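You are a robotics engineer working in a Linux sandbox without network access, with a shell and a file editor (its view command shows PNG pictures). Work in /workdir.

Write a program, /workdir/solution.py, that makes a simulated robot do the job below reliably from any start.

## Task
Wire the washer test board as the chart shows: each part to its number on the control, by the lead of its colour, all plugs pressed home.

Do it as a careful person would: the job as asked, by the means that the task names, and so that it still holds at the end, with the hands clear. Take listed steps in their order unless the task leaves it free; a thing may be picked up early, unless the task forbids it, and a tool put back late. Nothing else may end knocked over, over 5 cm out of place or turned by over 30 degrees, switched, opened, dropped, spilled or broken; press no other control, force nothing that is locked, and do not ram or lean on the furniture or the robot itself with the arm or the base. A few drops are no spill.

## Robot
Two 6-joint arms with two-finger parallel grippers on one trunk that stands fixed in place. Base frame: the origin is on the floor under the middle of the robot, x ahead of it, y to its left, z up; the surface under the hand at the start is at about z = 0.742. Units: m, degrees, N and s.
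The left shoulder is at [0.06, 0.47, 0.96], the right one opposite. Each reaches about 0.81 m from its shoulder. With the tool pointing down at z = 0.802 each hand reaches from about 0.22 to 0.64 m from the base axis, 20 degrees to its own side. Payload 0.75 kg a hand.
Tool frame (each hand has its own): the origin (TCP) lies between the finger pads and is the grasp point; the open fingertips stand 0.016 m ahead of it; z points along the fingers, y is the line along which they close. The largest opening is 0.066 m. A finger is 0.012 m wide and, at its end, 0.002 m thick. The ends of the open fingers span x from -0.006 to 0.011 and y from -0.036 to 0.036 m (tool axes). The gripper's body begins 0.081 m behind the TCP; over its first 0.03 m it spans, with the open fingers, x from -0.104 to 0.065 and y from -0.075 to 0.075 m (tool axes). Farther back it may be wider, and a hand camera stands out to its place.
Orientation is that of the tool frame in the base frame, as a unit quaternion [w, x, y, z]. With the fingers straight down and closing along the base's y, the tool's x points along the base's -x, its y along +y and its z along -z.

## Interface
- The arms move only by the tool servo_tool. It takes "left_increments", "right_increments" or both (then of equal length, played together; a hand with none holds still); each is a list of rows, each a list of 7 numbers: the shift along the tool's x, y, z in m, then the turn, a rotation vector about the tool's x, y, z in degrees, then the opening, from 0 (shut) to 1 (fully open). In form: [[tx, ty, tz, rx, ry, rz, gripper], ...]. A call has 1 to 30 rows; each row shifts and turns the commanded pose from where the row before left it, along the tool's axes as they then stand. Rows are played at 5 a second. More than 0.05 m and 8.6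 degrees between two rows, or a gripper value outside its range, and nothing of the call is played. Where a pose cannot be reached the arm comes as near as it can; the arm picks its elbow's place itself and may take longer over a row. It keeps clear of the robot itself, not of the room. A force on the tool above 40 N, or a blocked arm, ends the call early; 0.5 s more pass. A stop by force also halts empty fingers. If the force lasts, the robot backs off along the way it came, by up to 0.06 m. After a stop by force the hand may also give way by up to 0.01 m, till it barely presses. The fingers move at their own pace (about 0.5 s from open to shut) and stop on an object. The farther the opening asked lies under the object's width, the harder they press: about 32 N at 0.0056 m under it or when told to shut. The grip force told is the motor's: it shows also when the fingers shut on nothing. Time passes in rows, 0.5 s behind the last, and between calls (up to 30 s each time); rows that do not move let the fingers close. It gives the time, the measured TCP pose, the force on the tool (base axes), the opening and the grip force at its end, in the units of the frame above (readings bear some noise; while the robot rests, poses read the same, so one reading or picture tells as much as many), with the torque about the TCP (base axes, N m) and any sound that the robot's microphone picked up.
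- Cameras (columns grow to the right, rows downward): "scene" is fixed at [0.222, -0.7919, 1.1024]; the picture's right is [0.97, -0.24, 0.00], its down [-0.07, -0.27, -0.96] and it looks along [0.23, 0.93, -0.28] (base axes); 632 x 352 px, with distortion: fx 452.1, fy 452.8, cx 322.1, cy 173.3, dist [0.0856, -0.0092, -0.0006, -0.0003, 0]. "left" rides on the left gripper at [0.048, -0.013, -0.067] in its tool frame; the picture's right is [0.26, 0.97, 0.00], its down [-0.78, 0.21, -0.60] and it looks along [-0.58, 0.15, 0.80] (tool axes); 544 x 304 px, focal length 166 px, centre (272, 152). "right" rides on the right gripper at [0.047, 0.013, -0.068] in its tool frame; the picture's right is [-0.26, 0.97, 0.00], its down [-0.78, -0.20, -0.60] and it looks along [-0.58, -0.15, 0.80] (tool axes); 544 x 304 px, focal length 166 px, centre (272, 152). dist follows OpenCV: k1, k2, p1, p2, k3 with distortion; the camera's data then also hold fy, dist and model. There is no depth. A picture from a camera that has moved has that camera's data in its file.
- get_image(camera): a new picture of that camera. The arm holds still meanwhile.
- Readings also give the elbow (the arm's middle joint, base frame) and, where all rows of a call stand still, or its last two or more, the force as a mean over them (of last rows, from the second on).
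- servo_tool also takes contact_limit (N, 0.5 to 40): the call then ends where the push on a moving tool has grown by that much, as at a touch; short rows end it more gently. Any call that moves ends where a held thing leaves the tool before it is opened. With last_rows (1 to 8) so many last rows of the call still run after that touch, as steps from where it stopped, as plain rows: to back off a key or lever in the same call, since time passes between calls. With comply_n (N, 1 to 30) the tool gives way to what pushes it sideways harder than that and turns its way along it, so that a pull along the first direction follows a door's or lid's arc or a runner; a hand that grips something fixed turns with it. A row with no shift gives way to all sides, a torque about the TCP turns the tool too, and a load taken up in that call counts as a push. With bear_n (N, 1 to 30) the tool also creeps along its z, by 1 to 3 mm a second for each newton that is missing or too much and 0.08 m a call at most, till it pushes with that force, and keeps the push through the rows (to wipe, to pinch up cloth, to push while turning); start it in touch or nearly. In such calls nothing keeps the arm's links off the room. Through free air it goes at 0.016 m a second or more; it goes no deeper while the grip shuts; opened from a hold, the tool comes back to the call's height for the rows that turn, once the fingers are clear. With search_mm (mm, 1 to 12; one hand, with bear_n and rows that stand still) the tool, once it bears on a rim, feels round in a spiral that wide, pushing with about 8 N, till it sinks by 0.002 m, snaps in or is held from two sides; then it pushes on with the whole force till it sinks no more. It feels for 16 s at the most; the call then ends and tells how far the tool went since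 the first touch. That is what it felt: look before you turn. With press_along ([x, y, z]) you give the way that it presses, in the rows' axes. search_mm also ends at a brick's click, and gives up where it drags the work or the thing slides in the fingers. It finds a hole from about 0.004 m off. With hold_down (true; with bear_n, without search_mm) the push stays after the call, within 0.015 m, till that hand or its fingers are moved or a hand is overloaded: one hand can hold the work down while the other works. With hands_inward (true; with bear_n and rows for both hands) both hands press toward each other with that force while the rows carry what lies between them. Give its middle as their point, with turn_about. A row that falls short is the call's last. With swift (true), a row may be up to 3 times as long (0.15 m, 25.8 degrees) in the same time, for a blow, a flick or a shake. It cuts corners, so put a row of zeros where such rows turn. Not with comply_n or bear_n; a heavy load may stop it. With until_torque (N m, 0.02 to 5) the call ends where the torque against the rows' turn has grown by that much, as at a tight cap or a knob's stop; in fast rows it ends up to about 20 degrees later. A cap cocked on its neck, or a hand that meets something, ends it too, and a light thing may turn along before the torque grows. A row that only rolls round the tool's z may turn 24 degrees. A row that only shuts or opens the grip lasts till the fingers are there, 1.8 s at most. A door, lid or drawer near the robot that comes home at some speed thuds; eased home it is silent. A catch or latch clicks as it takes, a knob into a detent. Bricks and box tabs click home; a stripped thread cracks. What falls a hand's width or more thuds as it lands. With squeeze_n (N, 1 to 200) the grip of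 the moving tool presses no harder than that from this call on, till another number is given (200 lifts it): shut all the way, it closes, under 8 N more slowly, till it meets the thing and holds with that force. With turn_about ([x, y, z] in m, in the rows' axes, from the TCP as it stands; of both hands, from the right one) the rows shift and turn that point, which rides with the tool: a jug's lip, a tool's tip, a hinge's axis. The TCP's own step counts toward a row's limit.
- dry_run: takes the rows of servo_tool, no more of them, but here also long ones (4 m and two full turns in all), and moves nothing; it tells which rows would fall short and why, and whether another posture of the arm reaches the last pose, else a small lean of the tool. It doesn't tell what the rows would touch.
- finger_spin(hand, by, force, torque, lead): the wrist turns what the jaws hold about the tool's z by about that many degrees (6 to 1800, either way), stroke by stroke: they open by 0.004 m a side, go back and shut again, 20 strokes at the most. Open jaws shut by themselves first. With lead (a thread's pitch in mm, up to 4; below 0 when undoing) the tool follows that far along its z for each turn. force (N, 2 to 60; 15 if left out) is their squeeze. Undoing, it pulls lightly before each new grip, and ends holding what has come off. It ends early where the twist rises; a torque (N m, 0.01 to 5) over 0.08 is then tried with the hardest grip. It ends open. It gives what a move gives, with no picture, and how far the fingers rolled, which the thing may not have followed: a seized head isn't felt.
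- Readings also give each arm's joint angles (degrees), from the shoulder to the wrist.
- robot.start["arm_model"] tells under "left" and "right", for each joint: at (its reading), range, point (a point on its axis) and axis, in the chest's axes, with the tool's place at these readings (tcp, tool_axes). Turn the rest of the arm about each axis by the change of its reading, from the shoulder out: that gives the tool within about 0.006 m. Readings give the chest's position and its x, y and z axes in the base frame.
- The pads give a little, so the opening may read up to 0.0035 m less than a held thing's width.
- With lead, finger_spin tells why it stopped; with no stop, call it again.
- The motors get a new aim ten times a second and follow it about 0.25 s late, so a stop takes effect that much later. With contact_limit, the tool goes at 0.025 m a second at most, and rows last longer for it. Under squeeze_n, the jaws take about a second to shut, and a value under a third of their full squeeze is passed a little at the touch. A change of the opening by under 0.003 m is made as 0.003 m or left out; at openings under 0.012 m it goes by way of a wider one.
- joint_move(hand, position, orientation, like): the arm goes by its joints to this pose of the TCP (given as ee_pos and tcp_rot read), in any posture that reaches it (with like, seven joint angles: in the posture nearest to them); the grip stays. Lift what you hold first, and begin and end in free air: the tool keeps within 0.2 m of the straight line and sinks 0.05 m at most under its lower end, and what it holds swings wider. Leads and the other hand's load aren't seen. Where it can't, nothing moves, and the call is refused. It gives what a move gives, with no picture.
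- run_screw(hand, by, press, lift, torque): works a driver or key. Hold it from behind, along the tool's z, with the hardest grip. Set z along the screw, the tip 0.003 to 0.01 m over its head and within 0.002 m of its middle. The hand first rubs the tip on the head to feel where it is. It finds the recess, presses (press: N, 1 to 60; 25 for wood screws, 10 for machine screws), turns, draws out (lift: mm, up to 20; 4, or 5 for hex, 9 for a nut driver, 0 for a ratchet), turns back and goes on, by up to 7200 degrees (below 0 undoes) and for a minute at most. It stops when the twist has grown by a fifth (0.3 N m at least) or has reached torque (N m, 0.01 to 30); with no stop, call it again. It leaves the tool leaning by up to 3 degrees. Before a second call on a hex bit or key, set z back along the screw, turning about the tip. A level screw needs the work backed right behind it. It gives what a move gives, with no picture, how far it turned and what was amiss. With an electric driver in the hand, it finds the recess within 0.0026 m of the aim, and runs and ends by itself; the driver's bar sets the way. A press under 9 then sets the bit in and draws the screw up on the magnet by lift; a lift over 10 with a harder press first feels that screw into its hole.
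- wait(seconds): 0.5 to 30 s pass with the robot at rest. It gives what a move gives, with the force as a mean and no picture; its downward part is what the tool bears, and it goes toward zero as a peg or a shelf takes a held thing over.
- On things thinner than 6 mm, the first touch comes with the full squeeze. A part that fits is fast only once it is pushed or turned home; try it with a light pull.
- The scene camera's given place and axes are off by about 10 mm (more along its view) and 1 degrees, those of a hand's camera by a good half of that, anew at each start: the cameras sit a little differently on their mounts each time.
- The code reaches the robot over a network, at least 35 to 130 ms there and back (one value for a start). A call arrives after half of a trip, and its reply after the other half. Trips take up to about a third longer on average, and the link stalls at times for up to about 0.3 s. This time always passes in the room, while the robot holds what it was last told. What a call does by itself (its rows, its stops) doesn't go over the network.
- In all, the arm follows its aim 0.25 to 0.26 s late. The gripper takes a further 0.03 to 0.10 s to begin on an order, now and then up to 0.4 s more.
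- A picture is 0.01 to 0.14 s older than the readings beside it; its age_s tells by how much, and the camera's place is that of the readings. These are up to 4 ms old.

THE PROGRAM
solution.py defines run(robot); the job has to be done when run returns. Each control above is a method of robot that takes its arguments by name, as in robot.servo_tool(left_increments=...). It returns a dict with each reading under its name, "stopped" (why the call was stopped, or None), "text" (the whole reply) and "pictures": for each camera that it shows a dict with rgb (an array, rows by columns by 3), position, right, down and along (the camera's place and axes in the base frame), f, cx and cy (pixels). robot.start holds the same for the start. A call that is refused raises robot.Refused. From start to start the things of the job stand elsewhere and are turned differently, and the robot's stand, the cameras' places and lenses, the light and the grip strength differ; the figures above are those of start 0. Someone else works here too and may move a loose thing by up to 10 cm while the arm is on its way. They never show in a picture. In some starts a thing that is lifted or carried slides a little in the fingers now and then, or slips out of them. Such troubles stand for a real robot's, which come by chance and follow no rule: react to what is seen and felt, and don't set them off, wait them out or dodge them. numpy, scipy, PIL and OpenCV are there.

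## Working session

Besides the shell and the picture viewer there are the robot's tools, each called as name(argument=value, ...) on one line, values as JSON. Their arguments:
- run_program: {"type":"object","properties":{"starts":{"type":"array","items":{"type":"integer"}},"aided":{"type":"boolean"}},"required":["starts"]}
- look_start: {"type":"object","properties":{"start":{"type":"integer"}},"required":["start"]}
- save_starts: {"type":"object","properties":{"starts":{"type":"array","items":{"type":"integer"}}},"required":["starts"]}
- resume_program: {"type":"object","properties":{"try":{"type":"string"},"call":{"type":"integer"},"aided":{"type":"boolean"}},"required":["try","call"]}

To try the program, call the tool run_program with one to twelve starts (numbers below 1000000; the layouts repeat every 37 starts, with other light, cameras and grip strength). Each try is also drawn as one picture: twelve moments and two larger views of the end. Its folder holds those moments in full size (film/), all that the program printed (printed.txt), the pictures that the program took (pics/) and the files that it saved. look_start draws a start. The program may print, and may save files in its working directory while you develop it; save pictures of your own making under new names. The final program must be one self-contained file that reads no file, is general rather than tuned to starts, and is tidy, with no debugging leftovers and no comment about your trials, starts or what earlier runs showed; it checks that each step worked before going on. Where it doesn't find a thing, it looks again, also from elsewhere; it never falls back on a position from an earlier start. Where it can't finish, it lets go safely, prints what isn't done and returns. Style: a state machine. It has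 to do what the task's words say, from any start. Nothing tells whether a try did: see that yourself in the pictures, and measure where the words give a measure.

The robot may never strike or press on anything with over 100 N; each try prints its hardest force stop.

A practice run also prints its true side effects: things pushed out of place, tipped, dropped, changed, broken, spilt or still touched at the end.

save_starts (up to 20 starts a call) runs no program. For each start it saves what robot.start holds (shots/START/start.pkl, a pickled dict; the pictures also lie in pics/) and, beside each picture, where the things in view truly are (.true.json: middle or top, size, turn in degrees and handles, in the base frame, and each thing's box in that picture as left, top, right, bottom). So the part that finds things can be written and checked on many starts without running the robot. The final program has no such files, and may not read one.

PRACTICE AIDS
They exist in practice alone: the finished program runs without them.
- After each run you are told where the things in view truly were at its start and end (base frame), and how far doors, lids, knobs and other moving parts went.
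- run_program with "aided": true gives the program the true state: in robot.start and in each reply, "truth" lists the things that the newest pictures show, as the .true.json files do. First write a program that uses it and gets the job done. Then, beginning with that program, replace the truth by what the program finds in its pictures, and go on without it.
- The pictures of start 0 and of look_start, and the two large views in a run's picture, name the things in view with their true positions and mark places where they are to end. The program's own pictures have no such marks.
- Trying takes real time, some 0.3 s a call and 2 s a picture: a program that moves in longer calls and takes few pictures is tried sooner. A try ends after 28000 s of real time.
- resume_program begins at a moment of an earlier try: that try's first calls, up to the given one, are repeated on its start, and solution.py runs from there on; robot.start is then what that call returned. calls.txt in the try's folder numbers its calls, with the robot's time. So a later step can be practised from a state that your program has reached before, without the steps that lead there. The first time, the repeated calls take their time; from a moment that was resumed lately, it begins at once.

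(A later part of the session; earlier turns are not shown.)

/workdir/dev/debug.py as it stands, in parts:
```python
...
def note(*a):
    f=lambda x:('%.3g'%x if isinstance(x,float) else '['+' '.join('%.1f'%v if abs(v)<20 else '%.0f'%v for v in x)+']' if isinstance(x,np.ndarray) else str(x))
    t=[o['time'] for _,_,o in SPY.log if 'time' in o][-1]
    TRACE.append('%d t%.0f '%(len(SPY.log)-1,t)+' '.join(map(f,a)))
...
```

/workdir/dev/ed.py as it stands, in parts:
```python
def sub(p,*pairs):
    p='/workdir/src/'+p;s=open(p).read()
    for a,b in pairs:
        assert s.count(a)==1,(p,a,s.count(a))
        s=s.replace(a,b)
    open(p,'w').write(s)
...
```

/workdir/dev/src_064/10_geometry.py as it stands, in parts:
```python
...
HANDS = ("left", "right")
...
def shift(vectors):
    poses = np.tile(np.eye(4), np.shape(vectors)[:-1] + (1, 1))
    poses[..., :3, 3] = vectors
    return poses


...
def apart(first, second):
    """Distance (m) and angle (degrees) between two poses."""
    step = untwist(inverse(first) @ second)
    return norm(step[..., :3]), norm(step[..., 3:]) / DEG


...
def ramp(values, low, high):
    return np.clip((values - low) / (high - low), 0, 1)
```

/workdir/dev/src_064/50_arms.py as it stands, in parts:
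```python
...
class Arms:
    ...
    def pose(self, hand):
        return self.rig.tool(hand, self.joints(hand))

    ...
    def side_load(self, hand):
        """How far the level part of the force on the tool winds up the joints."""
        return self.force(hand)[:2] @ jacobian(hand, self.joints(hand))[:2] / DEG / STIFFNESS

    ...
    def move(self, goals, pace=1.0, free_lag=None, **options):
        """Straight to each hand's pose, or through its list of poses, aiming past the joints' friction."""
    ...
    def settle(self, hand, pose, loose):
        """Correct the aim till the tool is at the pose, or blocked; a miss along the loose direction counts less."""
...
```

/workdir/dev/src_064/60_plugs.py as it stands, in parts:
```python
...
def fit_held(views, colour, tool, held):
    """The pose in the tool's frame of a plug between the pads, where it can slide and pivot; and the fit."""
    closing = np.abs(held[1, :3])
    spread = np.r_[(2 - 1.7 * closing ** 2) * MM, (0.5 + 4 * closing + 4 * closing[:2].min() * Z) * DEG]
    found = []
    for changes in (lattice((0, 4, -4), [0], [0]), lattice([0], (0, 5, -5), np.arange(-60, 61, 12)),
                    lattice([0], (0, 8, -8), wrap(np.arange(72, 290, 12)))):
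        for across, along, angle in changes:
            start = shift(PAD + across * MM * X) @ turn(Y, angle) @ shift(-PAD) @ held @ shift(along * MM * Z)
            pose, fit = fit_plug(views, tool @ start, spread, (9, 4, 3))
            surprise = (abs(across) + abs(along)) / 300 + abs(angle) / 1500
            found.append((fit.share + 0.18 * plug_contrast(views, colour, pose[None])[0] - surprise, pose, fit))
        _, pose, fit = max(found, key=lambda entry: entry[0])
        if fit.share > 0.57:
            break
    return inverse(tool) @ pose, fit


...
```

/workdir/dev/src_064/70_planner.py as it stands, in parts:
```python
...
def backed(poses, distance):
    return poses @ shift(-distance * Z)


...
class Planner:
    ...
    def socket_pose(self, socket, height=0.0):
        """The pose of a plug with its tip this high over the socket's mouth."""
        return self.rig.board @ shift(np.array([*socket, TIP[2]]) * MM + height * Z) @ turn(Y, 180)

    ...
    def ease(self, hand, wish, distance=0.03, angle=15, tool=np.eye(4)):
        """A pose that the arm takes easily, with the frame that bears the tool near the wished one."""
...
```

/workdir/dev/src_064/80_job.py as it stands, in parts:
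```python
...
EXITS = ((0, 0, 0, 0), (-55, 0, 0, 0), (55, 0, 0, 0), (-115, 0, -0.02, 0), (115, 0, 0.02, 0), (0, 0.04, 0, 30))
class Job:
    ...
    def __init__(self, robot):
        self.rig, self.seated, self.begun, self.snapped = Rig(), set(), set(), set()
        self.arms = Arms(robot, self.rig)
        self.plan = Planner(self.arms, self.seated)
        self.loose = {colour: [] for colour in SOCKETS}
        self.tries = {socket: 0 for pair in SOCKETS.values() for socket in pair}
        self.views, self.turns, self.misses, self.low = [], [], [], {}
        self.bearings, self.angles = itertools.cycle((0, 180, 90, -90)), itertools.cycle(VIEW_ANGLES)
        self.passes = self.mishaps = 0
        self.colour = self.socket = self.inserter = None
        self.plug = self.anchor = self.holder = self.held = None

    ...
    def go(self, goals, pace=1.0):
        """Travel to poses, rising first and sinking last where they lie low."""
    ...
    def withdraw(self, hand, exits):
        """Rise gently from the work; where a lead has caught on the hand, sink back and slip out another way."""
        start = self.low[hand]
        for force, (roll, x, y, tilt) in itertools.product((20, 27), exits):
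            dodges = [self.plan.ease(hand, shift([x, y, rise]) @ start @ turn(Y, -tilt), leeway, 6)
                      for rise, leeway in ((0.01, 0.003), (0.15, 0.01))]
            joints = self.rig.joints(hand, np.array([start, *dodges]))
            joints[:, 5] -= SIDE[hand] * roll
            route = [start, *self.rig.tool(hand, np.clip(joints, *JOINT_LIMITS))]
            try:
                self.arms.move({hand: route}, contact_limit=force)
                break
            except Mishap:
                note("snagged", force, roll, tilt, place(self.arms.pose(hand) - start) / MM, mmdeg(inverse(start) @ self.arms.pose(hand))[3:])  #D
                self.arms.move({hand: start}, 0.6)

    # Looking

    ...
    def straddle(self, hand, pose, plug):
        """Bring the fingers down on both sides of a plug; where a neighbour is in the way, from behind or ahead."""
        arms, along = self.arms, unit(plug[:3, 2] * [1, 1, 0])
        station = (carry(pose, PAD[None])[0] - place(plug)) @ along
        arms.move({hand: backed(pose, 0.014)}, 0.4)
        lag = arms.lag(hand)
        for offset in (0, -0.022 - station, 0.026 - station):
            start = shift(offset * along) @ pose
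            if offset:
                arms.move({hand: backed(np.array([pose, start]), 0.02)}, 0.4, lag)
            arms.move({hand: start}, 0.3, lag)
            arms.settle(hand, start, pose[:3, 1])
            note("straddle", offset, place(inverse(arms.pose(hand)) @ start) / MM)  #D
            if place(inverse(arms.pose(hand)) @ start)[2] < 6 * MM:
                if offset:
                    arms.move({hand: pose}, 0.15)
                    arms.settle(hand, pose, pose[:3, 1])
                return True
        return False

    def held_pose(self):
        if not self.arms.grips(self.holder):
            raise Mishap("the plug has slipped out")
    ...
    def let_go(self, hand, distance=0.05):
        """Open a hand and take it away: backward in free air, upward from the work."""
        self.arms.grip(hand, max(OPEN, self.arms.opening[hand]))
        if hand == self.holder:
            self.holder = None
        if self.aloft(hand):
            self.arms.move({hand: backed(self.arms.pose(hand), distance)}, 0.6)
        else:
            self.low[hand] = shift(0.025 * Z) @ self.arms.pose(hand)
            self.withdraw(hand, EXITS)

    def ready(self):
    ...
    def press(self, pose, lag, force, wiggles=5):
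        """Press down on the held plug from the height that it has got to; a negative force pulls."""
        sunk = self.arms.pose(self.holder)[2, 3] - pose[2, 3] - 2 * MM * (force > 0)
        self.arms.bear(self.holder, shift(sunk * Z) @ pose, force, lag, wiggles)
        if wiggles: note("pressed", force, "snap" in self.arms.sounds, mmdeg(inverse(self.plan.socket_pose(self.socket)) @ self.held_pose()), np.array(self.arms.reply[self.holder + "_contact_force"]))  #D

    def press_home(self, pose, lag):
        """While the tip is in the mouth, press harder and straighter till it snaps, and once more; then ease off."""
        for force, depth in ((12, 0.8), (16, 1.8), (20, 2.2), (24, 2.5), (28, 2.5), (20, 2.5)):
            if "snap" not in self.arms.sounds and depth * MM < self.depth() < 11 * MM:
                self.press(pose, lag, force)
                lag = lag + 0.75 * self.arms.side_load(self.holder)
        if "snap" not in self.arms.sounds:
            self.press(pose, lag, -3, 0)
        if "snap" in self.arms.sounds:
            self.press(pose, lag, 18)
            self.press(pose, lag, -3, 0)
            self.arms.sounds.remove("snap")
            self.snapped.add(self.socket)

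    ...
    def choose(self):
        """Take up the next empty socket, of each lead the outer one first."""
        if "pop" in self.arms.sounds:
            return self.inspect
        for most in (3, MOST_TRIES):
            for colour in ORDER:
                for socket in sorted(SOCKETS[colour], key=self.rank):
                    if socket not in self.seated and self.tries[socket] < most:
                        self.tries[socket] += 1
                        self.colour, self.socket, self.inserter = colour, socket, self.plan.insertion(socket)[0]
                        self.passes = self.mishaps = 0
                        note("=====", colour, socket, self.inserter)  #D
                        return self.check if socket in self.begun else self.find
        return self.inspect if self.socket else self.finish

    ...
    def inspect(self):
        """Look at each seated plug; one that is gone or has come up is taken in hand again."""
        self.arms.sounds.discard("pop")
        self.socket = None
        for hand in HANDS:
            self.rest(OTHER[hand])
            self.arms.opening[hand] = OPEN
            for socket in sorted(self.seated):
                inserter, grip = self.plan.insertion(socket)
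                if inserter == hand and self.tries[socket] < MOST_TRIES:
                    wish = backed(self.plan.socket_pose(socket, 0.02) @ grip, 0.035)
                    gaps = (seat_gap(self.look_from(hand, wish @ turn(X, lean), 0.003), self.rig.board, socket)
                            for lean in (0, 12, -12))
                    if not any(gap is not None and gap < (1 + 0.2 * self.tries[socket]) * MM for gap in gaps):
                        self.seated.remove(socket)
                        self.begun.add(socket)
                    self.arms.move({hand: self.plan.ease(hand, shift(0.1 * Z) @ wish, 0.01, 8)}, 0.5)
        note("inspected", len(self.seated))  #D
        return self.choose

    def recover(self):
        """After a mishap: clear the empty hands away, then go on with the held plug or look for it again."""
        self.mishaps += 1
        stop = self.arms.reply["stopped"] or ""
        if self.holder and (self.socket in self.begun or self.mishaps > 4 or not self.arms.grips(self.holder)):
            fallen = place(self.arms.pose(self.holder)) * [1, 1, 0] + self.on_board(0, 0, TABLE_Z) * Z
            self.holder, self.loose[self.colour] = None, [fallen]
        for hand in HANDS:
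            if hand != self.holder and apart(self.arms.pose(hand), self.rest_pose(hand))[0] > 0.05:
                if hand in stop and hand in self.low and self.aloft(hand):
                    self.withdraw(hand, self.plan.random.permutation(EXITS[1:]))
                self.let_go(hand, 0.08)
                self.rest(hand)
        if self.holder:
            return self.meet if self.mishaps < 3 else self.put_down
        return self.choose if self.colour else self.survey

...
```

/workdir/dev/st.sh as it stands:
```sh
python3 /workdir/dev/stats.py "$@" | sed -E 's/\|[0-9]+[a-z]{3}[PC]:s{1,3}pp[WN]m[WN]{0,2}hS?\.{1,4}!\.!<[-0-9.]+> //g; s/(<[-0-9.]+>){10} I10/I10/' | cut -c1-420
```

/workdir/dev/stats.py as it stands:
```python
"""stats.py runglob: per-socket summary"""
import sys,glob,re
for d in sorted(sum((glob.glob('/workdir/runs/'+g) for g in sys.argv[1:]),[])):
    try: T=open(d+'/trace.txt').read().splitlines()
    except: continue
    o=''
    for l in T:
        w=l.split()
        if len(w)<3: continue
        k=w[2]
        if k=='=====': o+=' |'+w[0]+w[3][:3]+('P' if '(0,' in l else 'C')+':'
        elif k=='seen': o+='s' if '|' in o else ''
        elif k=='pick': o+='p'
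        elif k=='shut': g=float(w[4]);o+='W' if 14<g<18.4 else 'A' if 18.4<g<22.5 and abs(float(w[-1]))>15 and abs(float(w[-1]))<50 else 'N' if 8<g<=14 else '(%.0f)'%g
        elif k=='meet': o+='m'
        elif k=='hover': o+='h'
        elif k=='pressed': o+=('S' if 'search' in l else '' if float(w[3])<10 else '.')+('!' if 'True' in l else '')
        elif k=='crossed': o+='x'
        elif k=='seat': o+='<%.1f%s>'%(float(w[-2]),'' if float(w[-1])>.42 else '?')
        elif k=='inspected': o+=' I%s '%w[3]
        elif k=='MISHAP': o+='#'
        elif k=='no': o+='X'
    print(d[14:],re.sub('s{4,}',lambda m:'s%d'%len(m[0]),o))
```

```bash
cd /workdir && cat > /tmp/e.py <<'E'
exec(open('/workdir/dev/ed.py').read())
sub('60_plugs.py',
("""            surprise = (abs(across) + abs(along)) / 300 + abs(angle) / 1500
""","""            surprise = (abs(across) + abs(along)) / 300 + abs(angle) / 1500
            surprise += 0.1 * (len(views) == 1) * ramp(apart(pose, tool @ held)[1], 8, 14)
"""))
sub('80_job.py',
("""        self.passes = self.mishaps = 0
        self.colour = self.socket""","""        self.passes = self.mishaps = self.inspections = 0
        self.disturbed = False
        self.colour = self.socket"""),
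("""                self.arms.move({hand: start}, 0.6)

    # Looking""","""                self.disturbed = True
                self.arms.move({hand: start}, 0.6)

    # Looking"""),
("""                    arms.settle(hand, pose, pose[:3, 1])
                return True
""","""                    arms.settle(hand, pose, pose[:3, 1])
                if arms.force(hand)[2] > 11:
                    note("eased", arms.force(hand))  #D
                    arms.move({hand: arms.pose(hand)}, 0.3, lag)
                return True
"""),
("""        for force, depth in ((12, 0.8),""","""        hardest = 14
        for force, depth in ((12, 0.8),"""),
("""                lag = lag + 0.75 * self.arms.side_load(self.holder)
""","""                lag, hardest = lag + 0.5 * self.arms.side_load(self.holder), max(hardest, force)
"""),
("self.press(pose, lag, 18)","self.press(pose, lag, min(hardest + 4, 28))"),
("""                        self.passes = self.mishaps = 0
""","""                        self.passes, self.mishaps, self.disturbed = 0, 0, True
"""),
("return self.inspect if self.socket else self.finish","return self.inspect if self.disturbed and self.inspections < 5 else self.finish"),
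("""        self.socket = None
        for hand in HANDS:
""","""        self.disturbed, self.inspections = False, self.inspections + 1
        for hand in HANDS:
"""),
("""                    wish = backed(self.plan.socket_pose(socket, 0.02) @ grip, 0.035)
""","""                    wish = self.low[hand] = backed(self.plan.socket_pose(socket, 0.02) @ grip, 0.035)
                    self.go({hand: self.plan.ease(hand, shift(0.11 * Z) @ wish, 0.01, 8)})
"""),
("""                    self.arms.move({hand: self.plan.ease(hand, shift(0.1 * Z) @ wish, 0.01, 8)}, 0.5)
""","""                    self.withdraw(hand, EXITS)
"""),
("""        self.mishaps += 1
        stop =""","""        self.mishaps, self.disturbed = self.mishaps + 1, True
        stop ="""),
)
E
python3 /tmp/e.py && python3 dev/build.py --debug && cat dev/debug.py | head -70
```

```text
1717 lines
import pickle as _pk, time as _tm, zlib as _zl
_run=run
NOTES=[]
TRACE=[]
def note(*a):
    f=lambda x:('%.3g'%x if isinstance(x,float) else '['+' '.join('%.1f'%v if abs(v)<20 else '%.0f'%v for v in x)+']' if isinstance(x,np.ndarray) else str(x))
    t=[o['time'] for _,_,o in SPY.log if 'time' in o][-1]
    TRACE.append('%d t%.0f '%(len(SPY.log)-1,t)+' '.join(map(f,a)))
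def mmdeg(T): return untwist(T)/([MM]*3+[DEG]*3)
def shot(tag,views,pose):
    for v in views: NOTES.append(('shot',tag,v.index,inverse(v.pose)@pose,v.pose))
def snap(job,name):
    NOTES.append(('state',name,len(SPY.log)-1,_pk.dumps(dict(rig=vars(job.rig),arms={k:v for k,v in vars(job.arms).items() if k in('aim','slack','opening')},job={k:v for k,v in vars(job).items() if k not in('rig','arms','plan','views','bearings','angles')}))))
class _Spy:
    def __init__(s,r): s.r=r;s.start=r.start;s.Refused=r.Refused;s.log=[('start',{},r.start)]
    def __getattr__(s,n):
        f=getattr(s.r,n)
        def g(**k):
            try: o=f(**k)
            except s.Refused as e:
                s.log.append((n,dict(k),{'refused':str(e)}));raise
            s.log.append((n,dict(k),o));return o
        return g
def run(robot):
    np.set_printoptions(suppress=True,linewidth=220,precision=3)
    spy=_Spy(robot);t=_tm.time();c=_tm.process_time()
    globals()['SPY']=spy
    try: _run(spy)
    finally:
        L=[]
        for n,k,o in spy.log:
            o=dict(o)
            if o.get('pictures'): o['pictures']={c_:dict(p,rgb=cv2.imencode('.png',np.asarray(p['rgb']))[1]) for c_,p in o['pictures'].items()}
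            L.append((n,k,o))
        open('trace.txt','w').write('\n'.join(TRACE)+'\n')
        _pk.dump((L,NOTES),open('log.pkl','wb'))
        print('real %.0f s, cpu %.0f s, pics %d'%(_tm.time()-t,_tm.process_time()-c,sum(n=='get_image' for n,_,_ in L)))
def resume(job,robot):
    if 'RESUME' not in globals(): return None
    _,name,blob=min(RESUME,key=lambda r:norm(np.r_[robot.start['left_ee_pos'],robot.start['right_ee_pos']]-r[0]));d=_pk.loads(blob)
    vars(job.rig).update(d['rig']);vars(job.arms).update(d['arms']);seated=d['job'].pop('seated');vars(job).update(d['job']);job.seated.update(seated);job.views=[]
    return getattr(job,name)
```

run_program(starts=[290,291,293,295,282,285,284,260,263,266,268,270], aided=true)

```text
start 290: the program ran to its end; ended at 1353 s after 741 calls; force stops 0; side effects: none; picture: runs/065_start290/film.png
truly, at the start (base frame, m): yellow lead middle [0.519, 0.359, 0.75]; yellow plug middle [0.519, 0.253, 0.753], turned -167.0 degrees; yellow plug middle [0.566, 0.264, 0.753], turned -167.0 degrees; red lead middle [0.312, -0.377, 0.75]; red plug middle [0.331, -0.273, 0.753], turned -24.0 degrees; red plug middle [0.375, -0.292, 0.753], turned -24.0 degrees; blue lead middle [0.283, 0.357, 0.75]; blue plug middle [0.298, 0.252, 0.753], turned -159.0 degrees; blue plug middle [0.343, 0.27, 0.753], turned -159.0 degrees; green plug middle [0.515, -0.276, 0.753], turned 15.0 degrees; green plug middle [0.561, -0.264, 0.753], turned 15.0 degrees; black lead middle [0.433, 0.332, 0.75]; black plug middle [0.4, 0.231, 0.753], turned 175.0 degrees; black plug middle [0.448, 0.227, 0.753], turned 175.0 degrees
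truly, at the end (base frame, m): yellow lead middle [0.505, 0.11, 0.824]; yellow plug middle [0.535, 0.04, 0.805], turned 87.0 degrees; red lead middle [0.465, 0.052, 0.815]; red plug middle [0.539, 0.093, 0.805], turned -94.0 degrees; blue lead middle [0.483, -0.062, 0.838]; blue plug middle [0.399, -0.004, 0.805], turned -94.0 degrees; blue plug middle [0.529, -0.063, 0.805], turned -94.0 degrees; green lead middle [0.497, -0.114, 0.824]; green plug middle [0.394, -0.076, 0.805], turned 86.0 degrees; green plug middle [0.525, -0.115, 0.805], turned -93.0 degrees; black lead middle [0.453, -0.094, 0.834]; black plug middle [0.532, -0.012, 0.805], turned 86.0 degrees; black plug middle [0.39, -0.148, 0.805], turned -93.0 degrees
real 2109 s, cpu 110 s, pics 208

start 291: the program ran to its end; ended at 1430 s after 776 calls; force stops 0; side effects: none; picture: runs/065_start291/film.png
truly, at the start (base frame, m): yellow lead middle [0.602, 0.268, 0.75]; yellow plug middle [0.562, 0.17, 0.753], turned 171.0 degrees; yellow plug middle [0.61, 0.163, 0.753], turned 171.0 degrees; red lead middle [0.388, -0.457, 0.75]; red plug middle [0.356, -0.357, 0.753], turned 4.0 degrees; red plug middle [0.404, -0.353, 0.753], turned 4.0 degrees; blue lead middle [0.235, 0.325, 0.751]; blue plug middle [0.268, 0.22, 0.753], turned -151.0 degrees; blue plug middle [0.302, 0.25, 0.755], turned -155.0 degrees; green lead middle [0.497, -0.418, 0.75]; green plug middle [0.466, -0.317, 0.753], turned 4.0 degrees; green plug middle [0.514, -0.313, 0.753], turned 4.0 degrees; black lead middle [0.332, 0.267, 0.75]; black plug middle [0.364, 0.165, 0.753], turned -151.0 degrees; black plug middle [0.405, 0.19, 0.753], turned -148.0 degrees
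truly, at the end (base frame, m): yellow lead middle [0.458, 0.068, 0.846]; yellow plug middle [0.359, 0.067, 0.805], turned 91.0 degrees; yellow plug middle [0.496, -0.02, 0.806], turned -88.0 degrees; red lead middle [0.466, -0.006, 0.825]; red plug middle [0.494, 0.032, 0.805], turned -88.0 degrees; red plug middle [0.361, -0.005, 0.805], turned -90.0 degrees; blue lead middle [0.452, -0.13, 0.831]; blue plug middle [0.499, -0.124, 0.805], turned -89.0 degrees; blue plug middle [0.363, -0.077, 0.805], turned 91.0 degrees; green lead middle [0.459, -0.123, 0.827]; green plug middle [0.5, -0.177, 0.805], turned -88.0 degrees; green plug middle [0.365, -0.148, 0.805], turned 94.0 degrees; black lead middle [0.442, -0.147, 0.829]; black plug middle [0.368, -0.22, 0.805], turned -89.0 degrees; black plug middle [0.497, -0.073, 0.805], turned -89.0 degrees
In hand_over: the other hand got no hold of the plug
In hand_over: the other hand got no hold of the plug
In hand_over: the other hand got no hold of the plug
real 2247 s, cpu 117 s, pics 210

start 293: the program ran to its end; ended at 1265 s after 671 calls; force stops 0; side effects: none; picture: runs/065_start293/film.png
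truly, at the start (base frame, m): yellow lead middle [0.536, 0.447, 0.752]; yellow plug middle [0.544, 0.342, 0.755], turned -163.0 degrees; yellow plug middle [0.589, 0.356, 0.755], turned -163.0 degrees; red lead middle [0.327, -0.28, 0.752]; red plug middle [0.339, -0.175, 0.755], turned -20.0 degrees; red plug middle [0.384, -0.191, 0.755], turned -20.0 degrees; blue lead middle [0.257, 0.448, 0.752]; blue plug middle [0.242, 0.343, 0.755], turned -175.0 degrees; blue plug middle [0.29, 0.347, 0.755], turned -175.0 degrees; green lead middle [0.514, -0.265, 0.752]; green plug middle [0.494, -0.161, 0.755], turned -2.0 degrees; green plug middle [0.542, -0.163, 0.755], turned -2.0 degrees; black lead middle [0.4, 0.497, 0.752]; black plug middle [0.38, 0.393, 0.755], turned -178.0 degrees; black plug middle [0.428, 0.395, 0.755], turned -178.0 degrees; wiring chart middle [0.736, 0.033, 0.882], turned -93.0 degrees
truly, at the end (base frame, m): yellow lead middle [0.447, 0.234, 0.852]; yellow plug middle [0.489, 0.162, 0.807], turned -84.0 degrees; yellow plug middle [0.348, 0.241, 0.807], turned 95.0 degrees; red lead middle [0.422, 0.184, 0.817]; red plug middle [0.485, 0.214, 0.807], turned 95.0 degrees; red plug middle [0.354, 0.169, 0.807], turned -85.0 degrees; blue lead middle [0.453, 0.105, 0.819]; blue plug middle [0.499, 0.058, 0.807], turned -84.0 degrees; blue plug middle [0.36, 0.097, 0.807], turned 95.0 degrees; green lead middle [0.461, -0.004, 0.815]; green plug middle [0.367, 0.026, 0.806], turned 95.0 degrees; green plug middle [0.503, 0.006, 0.807], turned 95.0 degrees; black lead middle [0.46, 0.045, 0.837]; black plug middle [0.373, -0.045, 0.807], turned -83.0 degrees; black plug middle [0.494, 0.11, 0.807], turned -85.0 degrees
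real 1923 s, cpu 90 s, pics 179

start 295: the program ran to its end; ended at 1327 s after 732 calls; force stops 0; side effects: none; picture: runs/065_start295/film.png
truly, at the start (base frame, m): yellow lead middle [0.51, 0.508, 0.75]; yellow plug middle [0.49, 0.404, 0.753], turned -178.0 degrees; yellow plug middle [0.538, 0.406, 0.753], turned -178.0 degrees; red lead middle [0.342, -0.27, 0.75]; red plug middle [0.368, -0.168, 0.753], turned -27.0 degrees; red plug middle [0.41, -0.189, 0.753], turned -27.0 degrees; blue lead middle [0.319, 0.503, 0.75]; blue plug middle [0.301, 0.398, 0.753], turned -177.0 degrees; blue plug middle [0.349, 0.401, 0.753], turned -177.0 degrees; green lead middle [0.609, -0.248, 0.75]; green plug middle [0.565, -0.152, 0.753], turned 12.0 degrees; green plug middle [0.612, -0.143, 0.753], turned 12.0 degrees; black lead middle [0.376, 0.449, 0.75]; black plug middle [0.371, 0.34, 0.753], turned -160.0 degrees; black plug middle [0.416, 0.356, 0.753], turned -160.0 degrees
truly, at the end (base frame, m): yellow lead middle [0.462, 0.216, 0.894]; yellow plug middle [0.518, 0.163, 0.805], turned -87.0 degrees; yellow plug middle [0.38, 0.248, 0.805], turned 93.0 degrees; red lead middle [0.458, 0.184, 0.825]; red plug middle [0.516, 0.216, 0.805], turned 94.0 degrees; red plug middle [0.383, 0.177, 0.805], turned -86.0 degrees; blue lead middle [0.475, 0.12, 0.822]; blue plug middle [0.524, 0.06, 0.805], turned 93.0 degrees; blue plug middle [0.388, 0.105, 0.805], turned 92.0 degrees; green lead middle [0.489, 0.024, 0.821]; green plug middle [0.391, 0.033, 0.805], turned 94.0 degrees; green plug middle [0.528, 0.008, 0.805], turned 93.0 degrees; black lead middle [0.444, 0.056, 0.84]; black plug middle [0.521, 0.112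, 0.805], turned -87.0 degrees; black plug middle [0.395, -0.039, 0.805], turned -88.0 degrees
real 2156 s, cpu 103 s, pics 209

start 282: the program ran to its end; ended at 1383 s after 757 calls; force stops 0; side effects: none; picture: runs/065_start282/film.png
truly, at the start (base frame, m): yellow lead middle [0.483, 0.419, 0.745]; yellow plug middle [0.457, 0.317, 0.748], turned 179.0 degrees; yellow plug middle [0.505, 0.316, 0.748], turned 179.0 degrees; red lead middle [0.452, -0.284, 0.745]; red plug middle [0.364, -0.225, 0.748], turned 42.0 degrees; red plug middle [0.4, -0.192, 0.748], turned 43.0 degrees; blue lead middle [0.22, 0.426, 0.745]; blue plug middle [0.22, 0.32, 0.748], turned -167.0 degrees; blue plug middle [0.266, 0.331, 0.748], turned -167.0 degrees; green lead middle [0.447, -0.31, 0.748]; green plug middle [0.481, -0.21, 0.749], turned -32.0 degrees; green plug middle [0.522, -0.235, 0.749], turned -32.0 degrees; black lead middle [0.349, 0.421, 0.745]; black plug middle [0.341, 0.315, 0.748], turned -171.0 degrees; black plug middle [0.388, 0.322, 0.748], turned -171.0 degrees; wiring chart middle [0.642, 0.223, 0.875], turned -84.0 degrees
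truly, at the end (base frame, m): yellow lead middle [0.438, 0.188, 0.826]; yellow plug middle [0.337, 0.198, 0.8], turned 97.0 degrees; yellow plug middle [0.482, 0.122, 0.8], turned -83.0 degrees; red lead middle [0.415, 0.135, 0.81]; red plug middle [0.475, 0.174, 0.8], turned 97.0 degrees; red plug middle [0.346, 0.126, 0.8], turned -82.0 degrees; blue lead middle [0.47, 0.064, 0.812]; blue plug middle [0.354, 0.055, 0.8], turned -84.0 degrees; blue plug middle [0.494, 0.019, 0.8], turned -84.0 degrees; green lead middle [0.464, 0.009, 0.819]; green plug middle [0.499, -0.033, 0.8], turned 97.0 degrees; green plug middle [0.362, -0.017, 0.8], turned 98.0 degrees; black lead middle [0.431, -0.006, 0.81]; black plug middle [0.487, 0.071, 0.8], turned -83.0 degrees; black plug middle [0.371, -0.088, 0.8], turned -84.0 degrees; wiring chart middle [0.642, 0.223, 0.875], turned -84.0 degrees
real 2034 s, cpu 112 s, pics 213

start 285: the program ran to its end; ended at 1577 s after 892 calls; force stops 1, the hardest at 40 N; side effects: none; picture: runs/065_start285/film.png
truly, at the start (base frame, m): yellow lead middle [0.511, 0.268, 0.749]; yellow plug middle [0.485, 0.165, 0.752], turned 179.0 degrees; yellow plug middle [0.533, 0.164, 0.752], turned 179.0 degrees; red lead middle [0.381, -0.428, 0.749]; red plug middle [0.333, -0.333, 0.752], turned 13.0 degrees; red plug middle [0.38, -0.322, 0.752], turned 13.0 degrees; blue lead middle [0.251, 0.263, 0.749]; blue plug middle [0.268, 0.159, 0.752], turned -157.0 degrees; blue plug middle [0.313, 0.177, 0.752], turned -157.0 degrees; green lead middle [0.481, -0.463, 0.749]; green plug middle [0.44, -0.366, 0.752], turned 10.0 degrees; green plug middle [0.487, -0.358, 0.752], turned 10.0 degrees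; black lead middle [0.42, 0.277, 0.749]; black plug middle [0.391, 0.175, 0.752], turned 177.0 degrees; black plug middle [0.438, 0.172, 0.752], turned 177.0 degrees; wiring chart middle [0.687, -0.014, 0.879], turned -88.0 degrees
truly, at the end (base frame, m): yellow lead middle [0.478, 0.06, 0.842]; yellow plug middle [0.385, 0.057, 0.804], turned 92.0 degrees; yellow plug middle [0.522, -0.03, 0.804], turned -88.0 degrees; red lead middle [0.453, 0.007, 0.812]; red plug middle [0.52, 0.022, 0.804], turned 91.0 degrees; red plug middle [0.387, -0.015, 0.804], turned -88.0 degrees; blue lead middle [0.486, -0.108, 0.832]; blue plug middle [0.389, -0.087, 0.804], turned 91.0 degrees; blue plug middle [0.525, -0.134, 0.804], turned -89.0 degrees; green lead middle [0.495, -0.188, 0.828]; green plug middle [0.527, -0.186, 0.804], turned 92.0 degrees; green plug middle [0.392, -0.158, 0.804], turned 93.0 degrees; black lead middle [0.474, -0.174, 0.826]; black plug middle [0.394, -0.23, 0.804], turned -88.0 degrees; black plug middle [0.523, -0.083, 0.804], turned 92.0 degrees
In insert: stopped in row 6 (right hand): the force on the tool passed its limit at 40 N (the readings are from after the stop); the commanded pose is now the measured one
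real 2459 s, cpu 168 s, pics 269

start 284: the program ran to its end; ended at 1178 s after 670 calls; force stops 0; side effects: none; picture: runs/065_start284/film.png
truly, at the start (base frame, m): yellow lead middle [0.57, 0.356, 0.74]; yellow plug middle [0.569, 0.25, 0.743], turned -167.0 degrees; yellow plug middle [0.615, 0.261, 0.743], turned -167.0 degrees; red lead middle [0.396, -0.355, 0.74]; red plug middle [0.313, -0.291, 0.743], turned 39.0 degrees; red plug middle [0.35, -0.26, 0.743], turned 39.0 degrees; blue lead middle [0.314, 0.345, 0.74]; blue plug middle [0.254, 0.258, 0.743], turned 159.0 degrees; blue plug middle [0.299, 0.24, 0.743], turned 159.0 degrees; green lead middle [0.634, -0.331, 0.74]; green plug middle [0.564, -0.251, 0.743], turned 28.0 degrees; green plug middle [0.606, -0.229, 0.743], turned 28.0 degrees; black lead middle [0.458, 0.347, 0.74]; black plug middle [0.457, 0.24, 0.743], turned -167.0 degrees; black plug middle [0.504, 0.251, 0.743], turned -167.0 degrees
truly, at the end (base frame, m): yellow lead middle [0.461, 0.132, 0.822]; yellow plug middle [0.361, 0.146, 0.795], turned 96.0 degrees; yellow plug middle [0.504, 0.068, 0.795], turned -84.0 degrees; red lead middle [0.435, 0.095, 0.818]; red plug middle [0.499, 0.12, 0.795], turned 96.0 degrees; red plug middle [0.369, 0.074, 0.795], turned -84.0 degrees; blue lead middle [0.466, 0.014, 0.843]; blue plug middle [0.376, 0.003, 0.795], turned -84.0 degrees; blue plug middle [0.515, -0.035, 0.795], turned -86.0 degrees; green lead middle [0.476, -0.1, 0.802]; green plug middle [0.384, -0.069, 0.795], turned 96.0 degrees; green plug middle [0.52, -0.087, 0.795], turned 96.0 degrees; black lead middle [0.478, -0.085, 0.859]; black plug middle [0.391, -0.141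, 0.795], turned -85.0 degrees; black plug middle [0.509, 0.017, 0.795], turned -84.0 degrees
real 1914 s, cpu 90 s, pics 179

start 260: the program ran to its end; ended at 1141 s after 614 calls; force stops 0; side effects: none; picture: runs/065_start260/film.png
truly, at the start (base frame, m): yellow lead middle [0.626, 0.429, 0.737]; yellow plug middle [0.578, 0.335, 0.74], turned 166.0 degrees; yellow plug middle [0.625, 0.324, 0.74], turned 166.0 degrees; red lead middle [0.43, -0.321, 0.737]; red plug middle [0.426, -0.216, 0.74], turned -11.0 degrees; red plug middle [0.473, -0.225, 0.74], turned -11.0 degrees; blue lead middle [0.4, 0.426, 0.737]; blue plug middle [0.356, 0.329, 0.74], turned 169.0 degrees; blue plug middle [0.404, 0.32, 0.74], turned 169.0 degrees; green lead middle [0.56, -0.347, 0.737]; green plug middle [0.549, -0.242, 0.74], turned -7.0 degrees; green plug middle [0.597, -0.248, 0.74], turned -7.0 degrees; black lead middle [0.487, 0.439, 0.737]; black plug middle [0.471, 0.334, 0.74], turned -176.0 degrees; black plug middle [0.519, 0.338, 0.74], turned -176.0 degrees
truly, at the end (base frame, m): yellow lead middle [0.553, 0.173, 0.82]; yellow plug middle [0.451, 0.185, 0.792], turned 95.0 degrees; yellow plug middle [0.593, 0.107, 0.792], turned 97.0 degrees; red lead middle [0.553, 0.161, 0.812]; red plug middle [0.458, 0.114, 0.792], turned -84.0 degrees; red plug middle [0.589, 0.159, 0.792], turned 96.0 degrees; blue lead middle [0.546, 0.052, 0.798]; blue plug middle [0.604, 0.003, 0.792], turned -84.0 degrees; blue plug middle [0.465, 0.042, 0.792], turned 96.0 degrees; green lead middle [0.561, -0.07, 0.792]; green plug middle [0.472, -0.029, 0.792], turned 96.0 degrees; green plug middle [0.609, -0.048, 0.792], turned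 -85.0 degrees; black lead middle [0.53, 0.001, 0.815]; black plug middle [0.599, 0.055, 0.793], turned -84.0 degrees; black plug middle [0.48, -0.101, 0.792], turned -85.0 degrees
real 1810 s, cpu 86 s, pics 165

start 263: the program ran to its end; ended at 1388 s after 733 calls; force stops 0; side effects: none; picture: runs/065_start263/film.png
truly, at the start (base frame, m): yellow lead middle [0.575, 0.25, 0.734]; yellow plug middle [0.582, 0.145, 0.737], turned -164.0 degrees; yellow plug middle [0.628, 0.158, 0.737], turned -164.0 degrees; red lead middle [0.287, -0.375, 0.734]; red plug middle [0.282, -0.27, 0.737], turned -11.0 degrees; red plug middle [0.329, -0.279, 0.737], turned -11.0 degrees; blue lead middle [0.309, 0.331, 0.734]; blue plug middle [0.237, 0.252, 0.737], turned 151.0 degrees; blue plug middle [0.279, 0.229, 0.737], turned 151.0 degrees; green plug middle [0.455, -0.319, 0.737], turned 18.0 degrees; green plug middle [0.5, -0.304, 0.737], turned 18.0 degrees; black lead middle [0.411, 0.33, 0.734]; black plug middle [0.355, 0.239, 0.737], turned 161.0 degrees; black plug middle [0.4, 0.224, 0.737], turned 161.0 degrees
truly, at the end (base frame, m): yellow lead middle [0.454, 0.102, 0.809]; yellow plug middle [0.491, 0.031, 0.789], turned 91.0 degrees; red lead middle [0.442, 0.022, 0.814]; red plug middle [0.49, 0.082, 0.789], turned 91.0 degrees; blue lead middle [0.453, -0.016, 0.806]; blue plug middle [0.358, -0.024, 0.789], turned -90.0 degrees; blue plug middle [0.492, -0.073, 0.789], turned -91.0 degrees; green lead middle [0.453, -0.121, 0.801]; green plug middle [0.494, -0.126, 0.789], turned -89.0 degrees; green plug middle [0.359, -0.096, 0.789], turned 91.0 degrees; black lead middle [0.424, -0.099, 0.814]; black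 plug middle [0.491, -0.022, 0.789], turned 90.0 degrees; black plug middle [0.36, -0.168, 0.789], turned -89.0 degrees
real 2159 s, cpu 93 s, pics 183

start 266: the program ran to its end; ended at 1474 s after 845 calls; force stops 0; side effects: none; picture: runs/065_start266/film.png
truly, at the start (base frame, m): yellow lead middle [0.564, 0.39, 0.75]; yellow plug middle [0.541, 0.287, 0.753], turned -179.0 degrees; yellow plug middle [0.589, 0.287, 0.753], turned -179.0 degrees; red lead middle [0.353, -0.346, 0.75]; red plug middle [0.292, -0.26, 0.753], turned 22.0 degrees; red plug middle [0.336, -0.242, 0.753], turned 22.0 degrees; blue lead middle [0.301, 0.36, 0.75]; blue plug middle [0.278, 0.256, 0.753], turned -179.0 degrees; blue plug middle [0.326, 0.257, 0.753], turned -179.0 degrees; green lead middle [0.504, -0.326, 0.75]; green plug middle [0.48, -0.222, 0.753], turned -1.0 degrees; green plug middle [0.528, -0.223, 0.753], turned -1.0 degrees; black lead middle [0.426, 0.392, 0.75]; black plug middle [0.425, 0.286, 0.753], turned -168.0 degrees; black plug middle [0.472, 0.296, 0.753], turned -168.0 degrees
truly, at the end (base frame, m): yellow lead middle [0.505, 0.129, 0.826]; yellow plug middle [0.406, 0.159, 0.805], turned 87.0 degrees; yellow plug middle [0.535, 0.059, 0.805], turned 87.0 degrees; red lead middle [0.474, 0.063, 0.829]; red plug middle [0.403, 0.087, 0.805], turned -92.0 degrees; red plug middle [0.538, 0.112, 0.805], turned -94.0 degrees; blue lead middle [0.499, 0.029, 0.831]; blue plug middle [0.531, -0.043, 0.805], turned -93.0 degrees; blue plug middle [0.399, 0.015, 0.805], turned -92.0 degrees; green lead middle [0.5, -0.08, 0.817]; green plug middle [0.527, -0.096, 0.805], turned -93.0 degrees; green plug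 middle [0.395, -0.057, 0.805], turned 86.0 degrees; black lead middle [0.474, -0.056, 0.823]; black plug middle [0.532, 0.008, 0.805], turned 87.0 degrees; black plug middle [0.391, -0.129, 0.805], turned -94.0 degrees
In check: the fingers do not get round the plug
real 2567 s, cpu 120 s, pics 220

start 268: the program ran to its end; ended at 1162 s after 643 calls; force stops 0; side effects: none; picture: runs/065_start268/film.png
truly, at the start (base frame, m): yellow lead middle [0.528, 0.329, 0.75]; yellow plug middle [0.518, 0.224, 0.753], turned -172.0 degrees; yellow plug middle [0.566, 0.23, 0.753], turned -172.0 degrees; red lead middle [0.459, -0.39, 0.751]; red plug middle [0.388, -0.309, 0.753], turned 30.0 degrees; red plug middle [0.433, -0.29, 0.753], turned 30.0 degrees; blue lead middle [0.279, 0.325, 0.75]; blue plug middle [0.284, 0.219, 0.753], turned -164.0 degrees; blue plug middle [0.33, 0.232, 0.753], turned -164.0 degrees; green lead middle [0.516, -0.403, 0.751]; green plug middle [0.484, -0.305, 0.753], turned 3.0 degrees; green plug middle [0.528, -0.296, 0.753], turned 5.0 degrees; black lead middle [0.461, 0.362, 0.75]; black plug middle [0.416, 0.265, 0.753], turned 168.0 degrees; black plug middle [0.463, 0.255, 0.753], turned 168.0 degrees; wiring chart middle [0.689, -0.014, 0.88], turned -87.0 degrees
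truly, at the end (base frame, m): yellow lead middle [0.494, 0.1, 0.829]; yellow plug middle [0.394, 0.12, 0.804], turned 92.0 degrees; yellow plug middle [0.531, 0.032, 0.804], turned 92.0 degrees; red lead middle [0.473, 0.091, 0.808]; red plug middle [0.529, 0.085, 0.805], turned 92.0 degrees; red plug middle [0.396, 0.048, 0.805], turned 91.0 degrees; blue lead middle [0.504, -0.02, 0.825]; blue plug middle [0.399, -0.024, 0.804], turned 92.0 degrees; blue plug middle [0.535, -0.072, 0.805], turned -88.0 degrees; green lead middle [0.511, -0.09, 0.824]; green plug middle [0.537, -0.124, 0.805], turned 92.0 degrees; green plug middle [0.402, -0.097, 0.804], turned 93.0 degrees; black lead middle [0.463, -0.102, 0.828]; black plug middle [0.533, -0.02, 0.805], turned 92.0 degrees; black plug middle [0.404, -0.169, 0.804], turned -89.0 degrees
In lift: the plug has slipped out
real 1802 s, cpu 92 s, pics 176

start 270: the program ran to its end; ended at 1167 s after 647 calls; force stops 0; side effects: none; picture: runs/065_start270/film.png
truly, at the start (base frame, m): yellow lead middle [0.477, 0.397, 0.751]; yellow plug middle [0.468, 0.292, 0.754], turned -172.0 degrees; yellow plug middle [0.516, 0.299, 0.754], turned -172.0 degrees; red lead middle [0.352, -0.345, 0.751]; red plug middle [0.335, -0.241, 0.754], turned -4.0 degrees; red plug middle [0.383, -0.244, 0.754], turned -4.0 degrees; blue lead middle [0.287, 0.366, 0.751]; blue plug middle [0.251, 0.266, 0.754], turned 173.0 degrees; blue plug middle [0.299, 0.261, 0.754], turned 173.0 degrees; green lead middle [0.533, -0.322, 0.751]; green plug middle [0.485, -0.228, 0.754], turned 14.0 degrees; green plug middle [0.532, -0.216, 0.754], turned 14.0 degrees; black lead middle [0.378, 0.357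, 0.751]; black plug middle [0.358, 0.253, 0.754], turned -178.0 degrees; black plug middle [0.406, 0.255, 0.754], turned -178.0 degrees
truly, at the end (base frame, m): yellow lead middle [0.464, 0.128, 0.818]; yellow plug middle [0.364, 0.153, 0.806], turned 91.0 degrees; yellow plug middle [0.5, 0.065, 0.806], turned 93.0 degrees; red lead middle [0.43, 0.099, 0.831]; red plug middle [0.499, 0.117, 0.806], turned 93.0 degrees; red plug middle [0.366, 0.081, 0.806], turned -89.0 degrees; blue lead middle [0.464, 0.022, 0.838]; blue plug middle [0.368, 0.009, 0.806], turned -88.0 degrees; blue plug middle [0.504, -0.039, 0.806], turned -89.0 degrees; green lead middle [0.467, -0.088, 0.831]; green plug middle [0.371, -0.063, 0.806], turned 92.0 degrees; green plug middle [0.506, -0.091, 0.806], turned 92.0 degrees; black lead middle [0.458, -0.061, 0.831]; black plug middle [0.502, 0.014, 0.806], turned 92.0 degrees; black plug middle [0.373, -0.135, 0.806], turned -88.0 degrees
real 1934 s, cpu 92 s, pics 171
```

```bash
cd /workdir && rm -rf dev/src_065 && cp -r src dev/src_065; sh dev/st.sh '065_*'; cat dev/final.py; python3 dev/final.py '065_*'
```

```text
065_start260  |158bluC:sppWmAh...!.!<0.5> |518yelC:sppNmWWh..!.!<-0.1>I10 
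065_start263  |98greC:sppNmNWh..!.!<2.3>W......<1.3>W......<1.9>W......<1.9>W...... |212greC:<2.3>W......<0.3> |278bluP:ssppWmWhS......<2.8>W..!.!<0.7> |507redC:sssppWmNWh.....!.!<0.5> |631yelC:sppNmNWh.!.!<0.3>I10 
065_start266  |97greC:sppWmNWhh......h....<2.6>W..!.!<-0.0> |193bluC:sppWmWh......<2.5>W...!.!<2.0>W......<-0.0> |274bluP:sppNmNmWWh.!.!<0.0> |407blaC:sppWmWhS...!.!<2.0>W......<3.2># |478blaC:<2.9>W......<0.1> |543redC:s9ppNmNWh.!.!<-0.3> |732yelC:sppNmNWhh..!.!<-0.1><1.7><1.3><0.5>I10 
065_start268  |258blaP:sppW# |428redC:sppWmWWh.....!.!<-0.0> |543yelC:sppNmWWh...!.!<-0.2>I10 
065_start270  |101greC:ssppWmWWhh..!.!<0.5> |546yelC:sppNmWWh.!.!<0.0>I10 
065_start282  |155bluC:sppWmWh..!.!<4.7?>W......<1.2> |316blaC:s12ppNmWh.!.!<0.3> |591yelC:sppWmNWh..!.!<0.3><0.9><0.6><0.6><0.5><1.1><-0.0><0.5><0.1><0.1><1.9><2.0><1.5> I9  |690bluC:<2.2>W......<0.3><0.8><0.5><1.0><0.0><0.9><0.3><0.6><0.7><-0.3><0.4?><0.5> I10 
065_start284  |319blaC:sssppNmNmWWh..!.!<0.2> |575yelC:sppWmWWh.!.!<-0.3>I10 
065_start285  |101greC:sppWmWWhS..!.!<-0.1?>W......<-0.1> |173bluC:sppWmWhhS......<1.4>W..!.!<0.1> |352blaC:s12pp(19) |437blaC:s6ppWmNWh......# |526blaC:<1.1>W.!.!<-0.3> |705yelC:s |711yelC:sp |719yelC:s5ppWX |789yelC:ssppWmWh.!.!<-0.1><0.8><0.7>I10 
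065_start290  |217bluP:s4ppWmWWh..!.!<-0.1> |339blaC:s10ppNmNWhS!.!<0.8> |638yelC:sppNmNWh..!.!<0.1><1.1>I10 
065_start291  |101greC:sppNmW(24)(27)(24)#m(24)(21)(20)(21)#m(22)(20)(22)(28)# |499redP:sppWmWhSh.!.!<-0.0> |665yelC:sppWmWWhSh..!.!<0.3>I10 
065_start293  |47greP:sppWmW(20)Wh.!.!<0.2> |388redP:sppWmWhhSh..!.!<0.1> |571yelC:sppNmWWh.!.!<-0.2><0.8><1.0>I10 
065_start295  |106greC:s7ppNmWWhS....!.!<0.4> |288bluC:ssppWmWWhh..!.!<0.2> |359blaP:sppWm(21)Wh..!.!<-0.5> |624yelC:sppWmNWh..!.!<0.9><1.0><0.7><1.5>I10 
"""final.py runs: last true place of each plug relative to its nearest socket (needs aided run)"""
exec(open('/workdir/dev/load.py').read())
for d in sorted(sum((glob.glob('/workdir/runs/'+g) for g in sys.argv[1:]),[])):
    L,N=pickle.load(open(d+'/log.pkl','rb'));B=inverse(pickle.loads([n for n in N if n[0]=='state'][-1][3])['rig']['board'])
    last={};z0=min(t['centre'][2] for t in L[0][2]['truth'] if 'plug' in t['name'])
    for n,k,o in L:
        for t in o.get('truth') or []:
            if 'plug' in t['name']:
                p=(B@np.r_[t['centre'],1])[:3]/MM
                for s in SOCKETS[t['name'].split()[0]]:
                    if norm(p[:2]-s)<8 and p[2]<20: last[t['name'][:3]+'PC'[s[0]>0]]=(round((t['centre'][2]-z0)/MM),t.get('tilt'));tt=t
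    print(d[14:],*[f'{k}{v[0]}/{v[1]:.0f}' for k,v in last.items()])
print(tt)
065_start260 greP52/0 greC52/1 bluC52/2 bluP52/2 blaP52/1 blaC53/4 redP52/0 redC52/2 yelP52/2 yelC52/0
065_start263 greP52/0 greC52/3 bluC52/1 bluP52/1 blaP52/1 blaC52/0 redP52/1 redC52/2 yelP52/0 yelC52/1
065_start266 greP52/0 greC52/0 bluC52/5 bluP52/0 blaP52/2 blaC52/1 redP52/1 redC52/1 yelP52/0 yelC52/1
065_start268 greP51/1 greC52/1 bluC52/2 bluP51/0 blaP51/0 blaC52/1 redP52/1 redC52/2 yelP51/0 yelC51/0
065_start270 greP52/0 greC52/2 bluC52/1 bluP52/1 blaP52/0 blaC52/1 redP52/1 redC52/2 yelP52/0 yelC52/1
065_start282 greP52/0 greC52/1 bluC52/2 bluP52/0 blaP52/0 blaC52/1 redP52/0 redC52/0 yelP52/0 yelC52/3
065_start284 greP52/1 greC52/0 bluC52/1 bluP52/1 blaP52/0 blaC52/1 redP52/0 redC52/0 yelP52/1 yelC52/0
065_start285 greP52/1 greC52/2 bluC52/2 bluP52/1 blaP52/2 blaC52/2 redP52/2 redC52/1 yelP52/0 yelC52/0
065_start290 greP52/0 greC52/3 bluC52/1 bluP52/0 blaP52/3 blaC52/1 redP52/0 redC52/1 yelP52/0 yelC52/2
065_start291 greP52/1 greC52/1 bluC52/0 bluP52/1 blaP52/2 blaC52/1 redP52/1 redC52/2 yelP52/1 yelC53/3
065_start293 greP51/1 greC52/3 bluP52/3 bluC52/2 blaP52/1 blaC52/1 redP52/1 redC52/2 yelP52/1 yelC52/1
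065_start295 greP52/1 greC52/3 bluP52/2 bluC52/0 blaP52/1 blaC52/1 redP52/1 redC52/2 yelP52/2 yelC52/2
{'name': 'black plug', 'centre': [0.395, -0.039, 0.805], 'size': [0.018, 0.012, 0.041], 'yaw': -88.0, 'tilt': 1, 'foot_top_z': [0.784, 0.826]}
```

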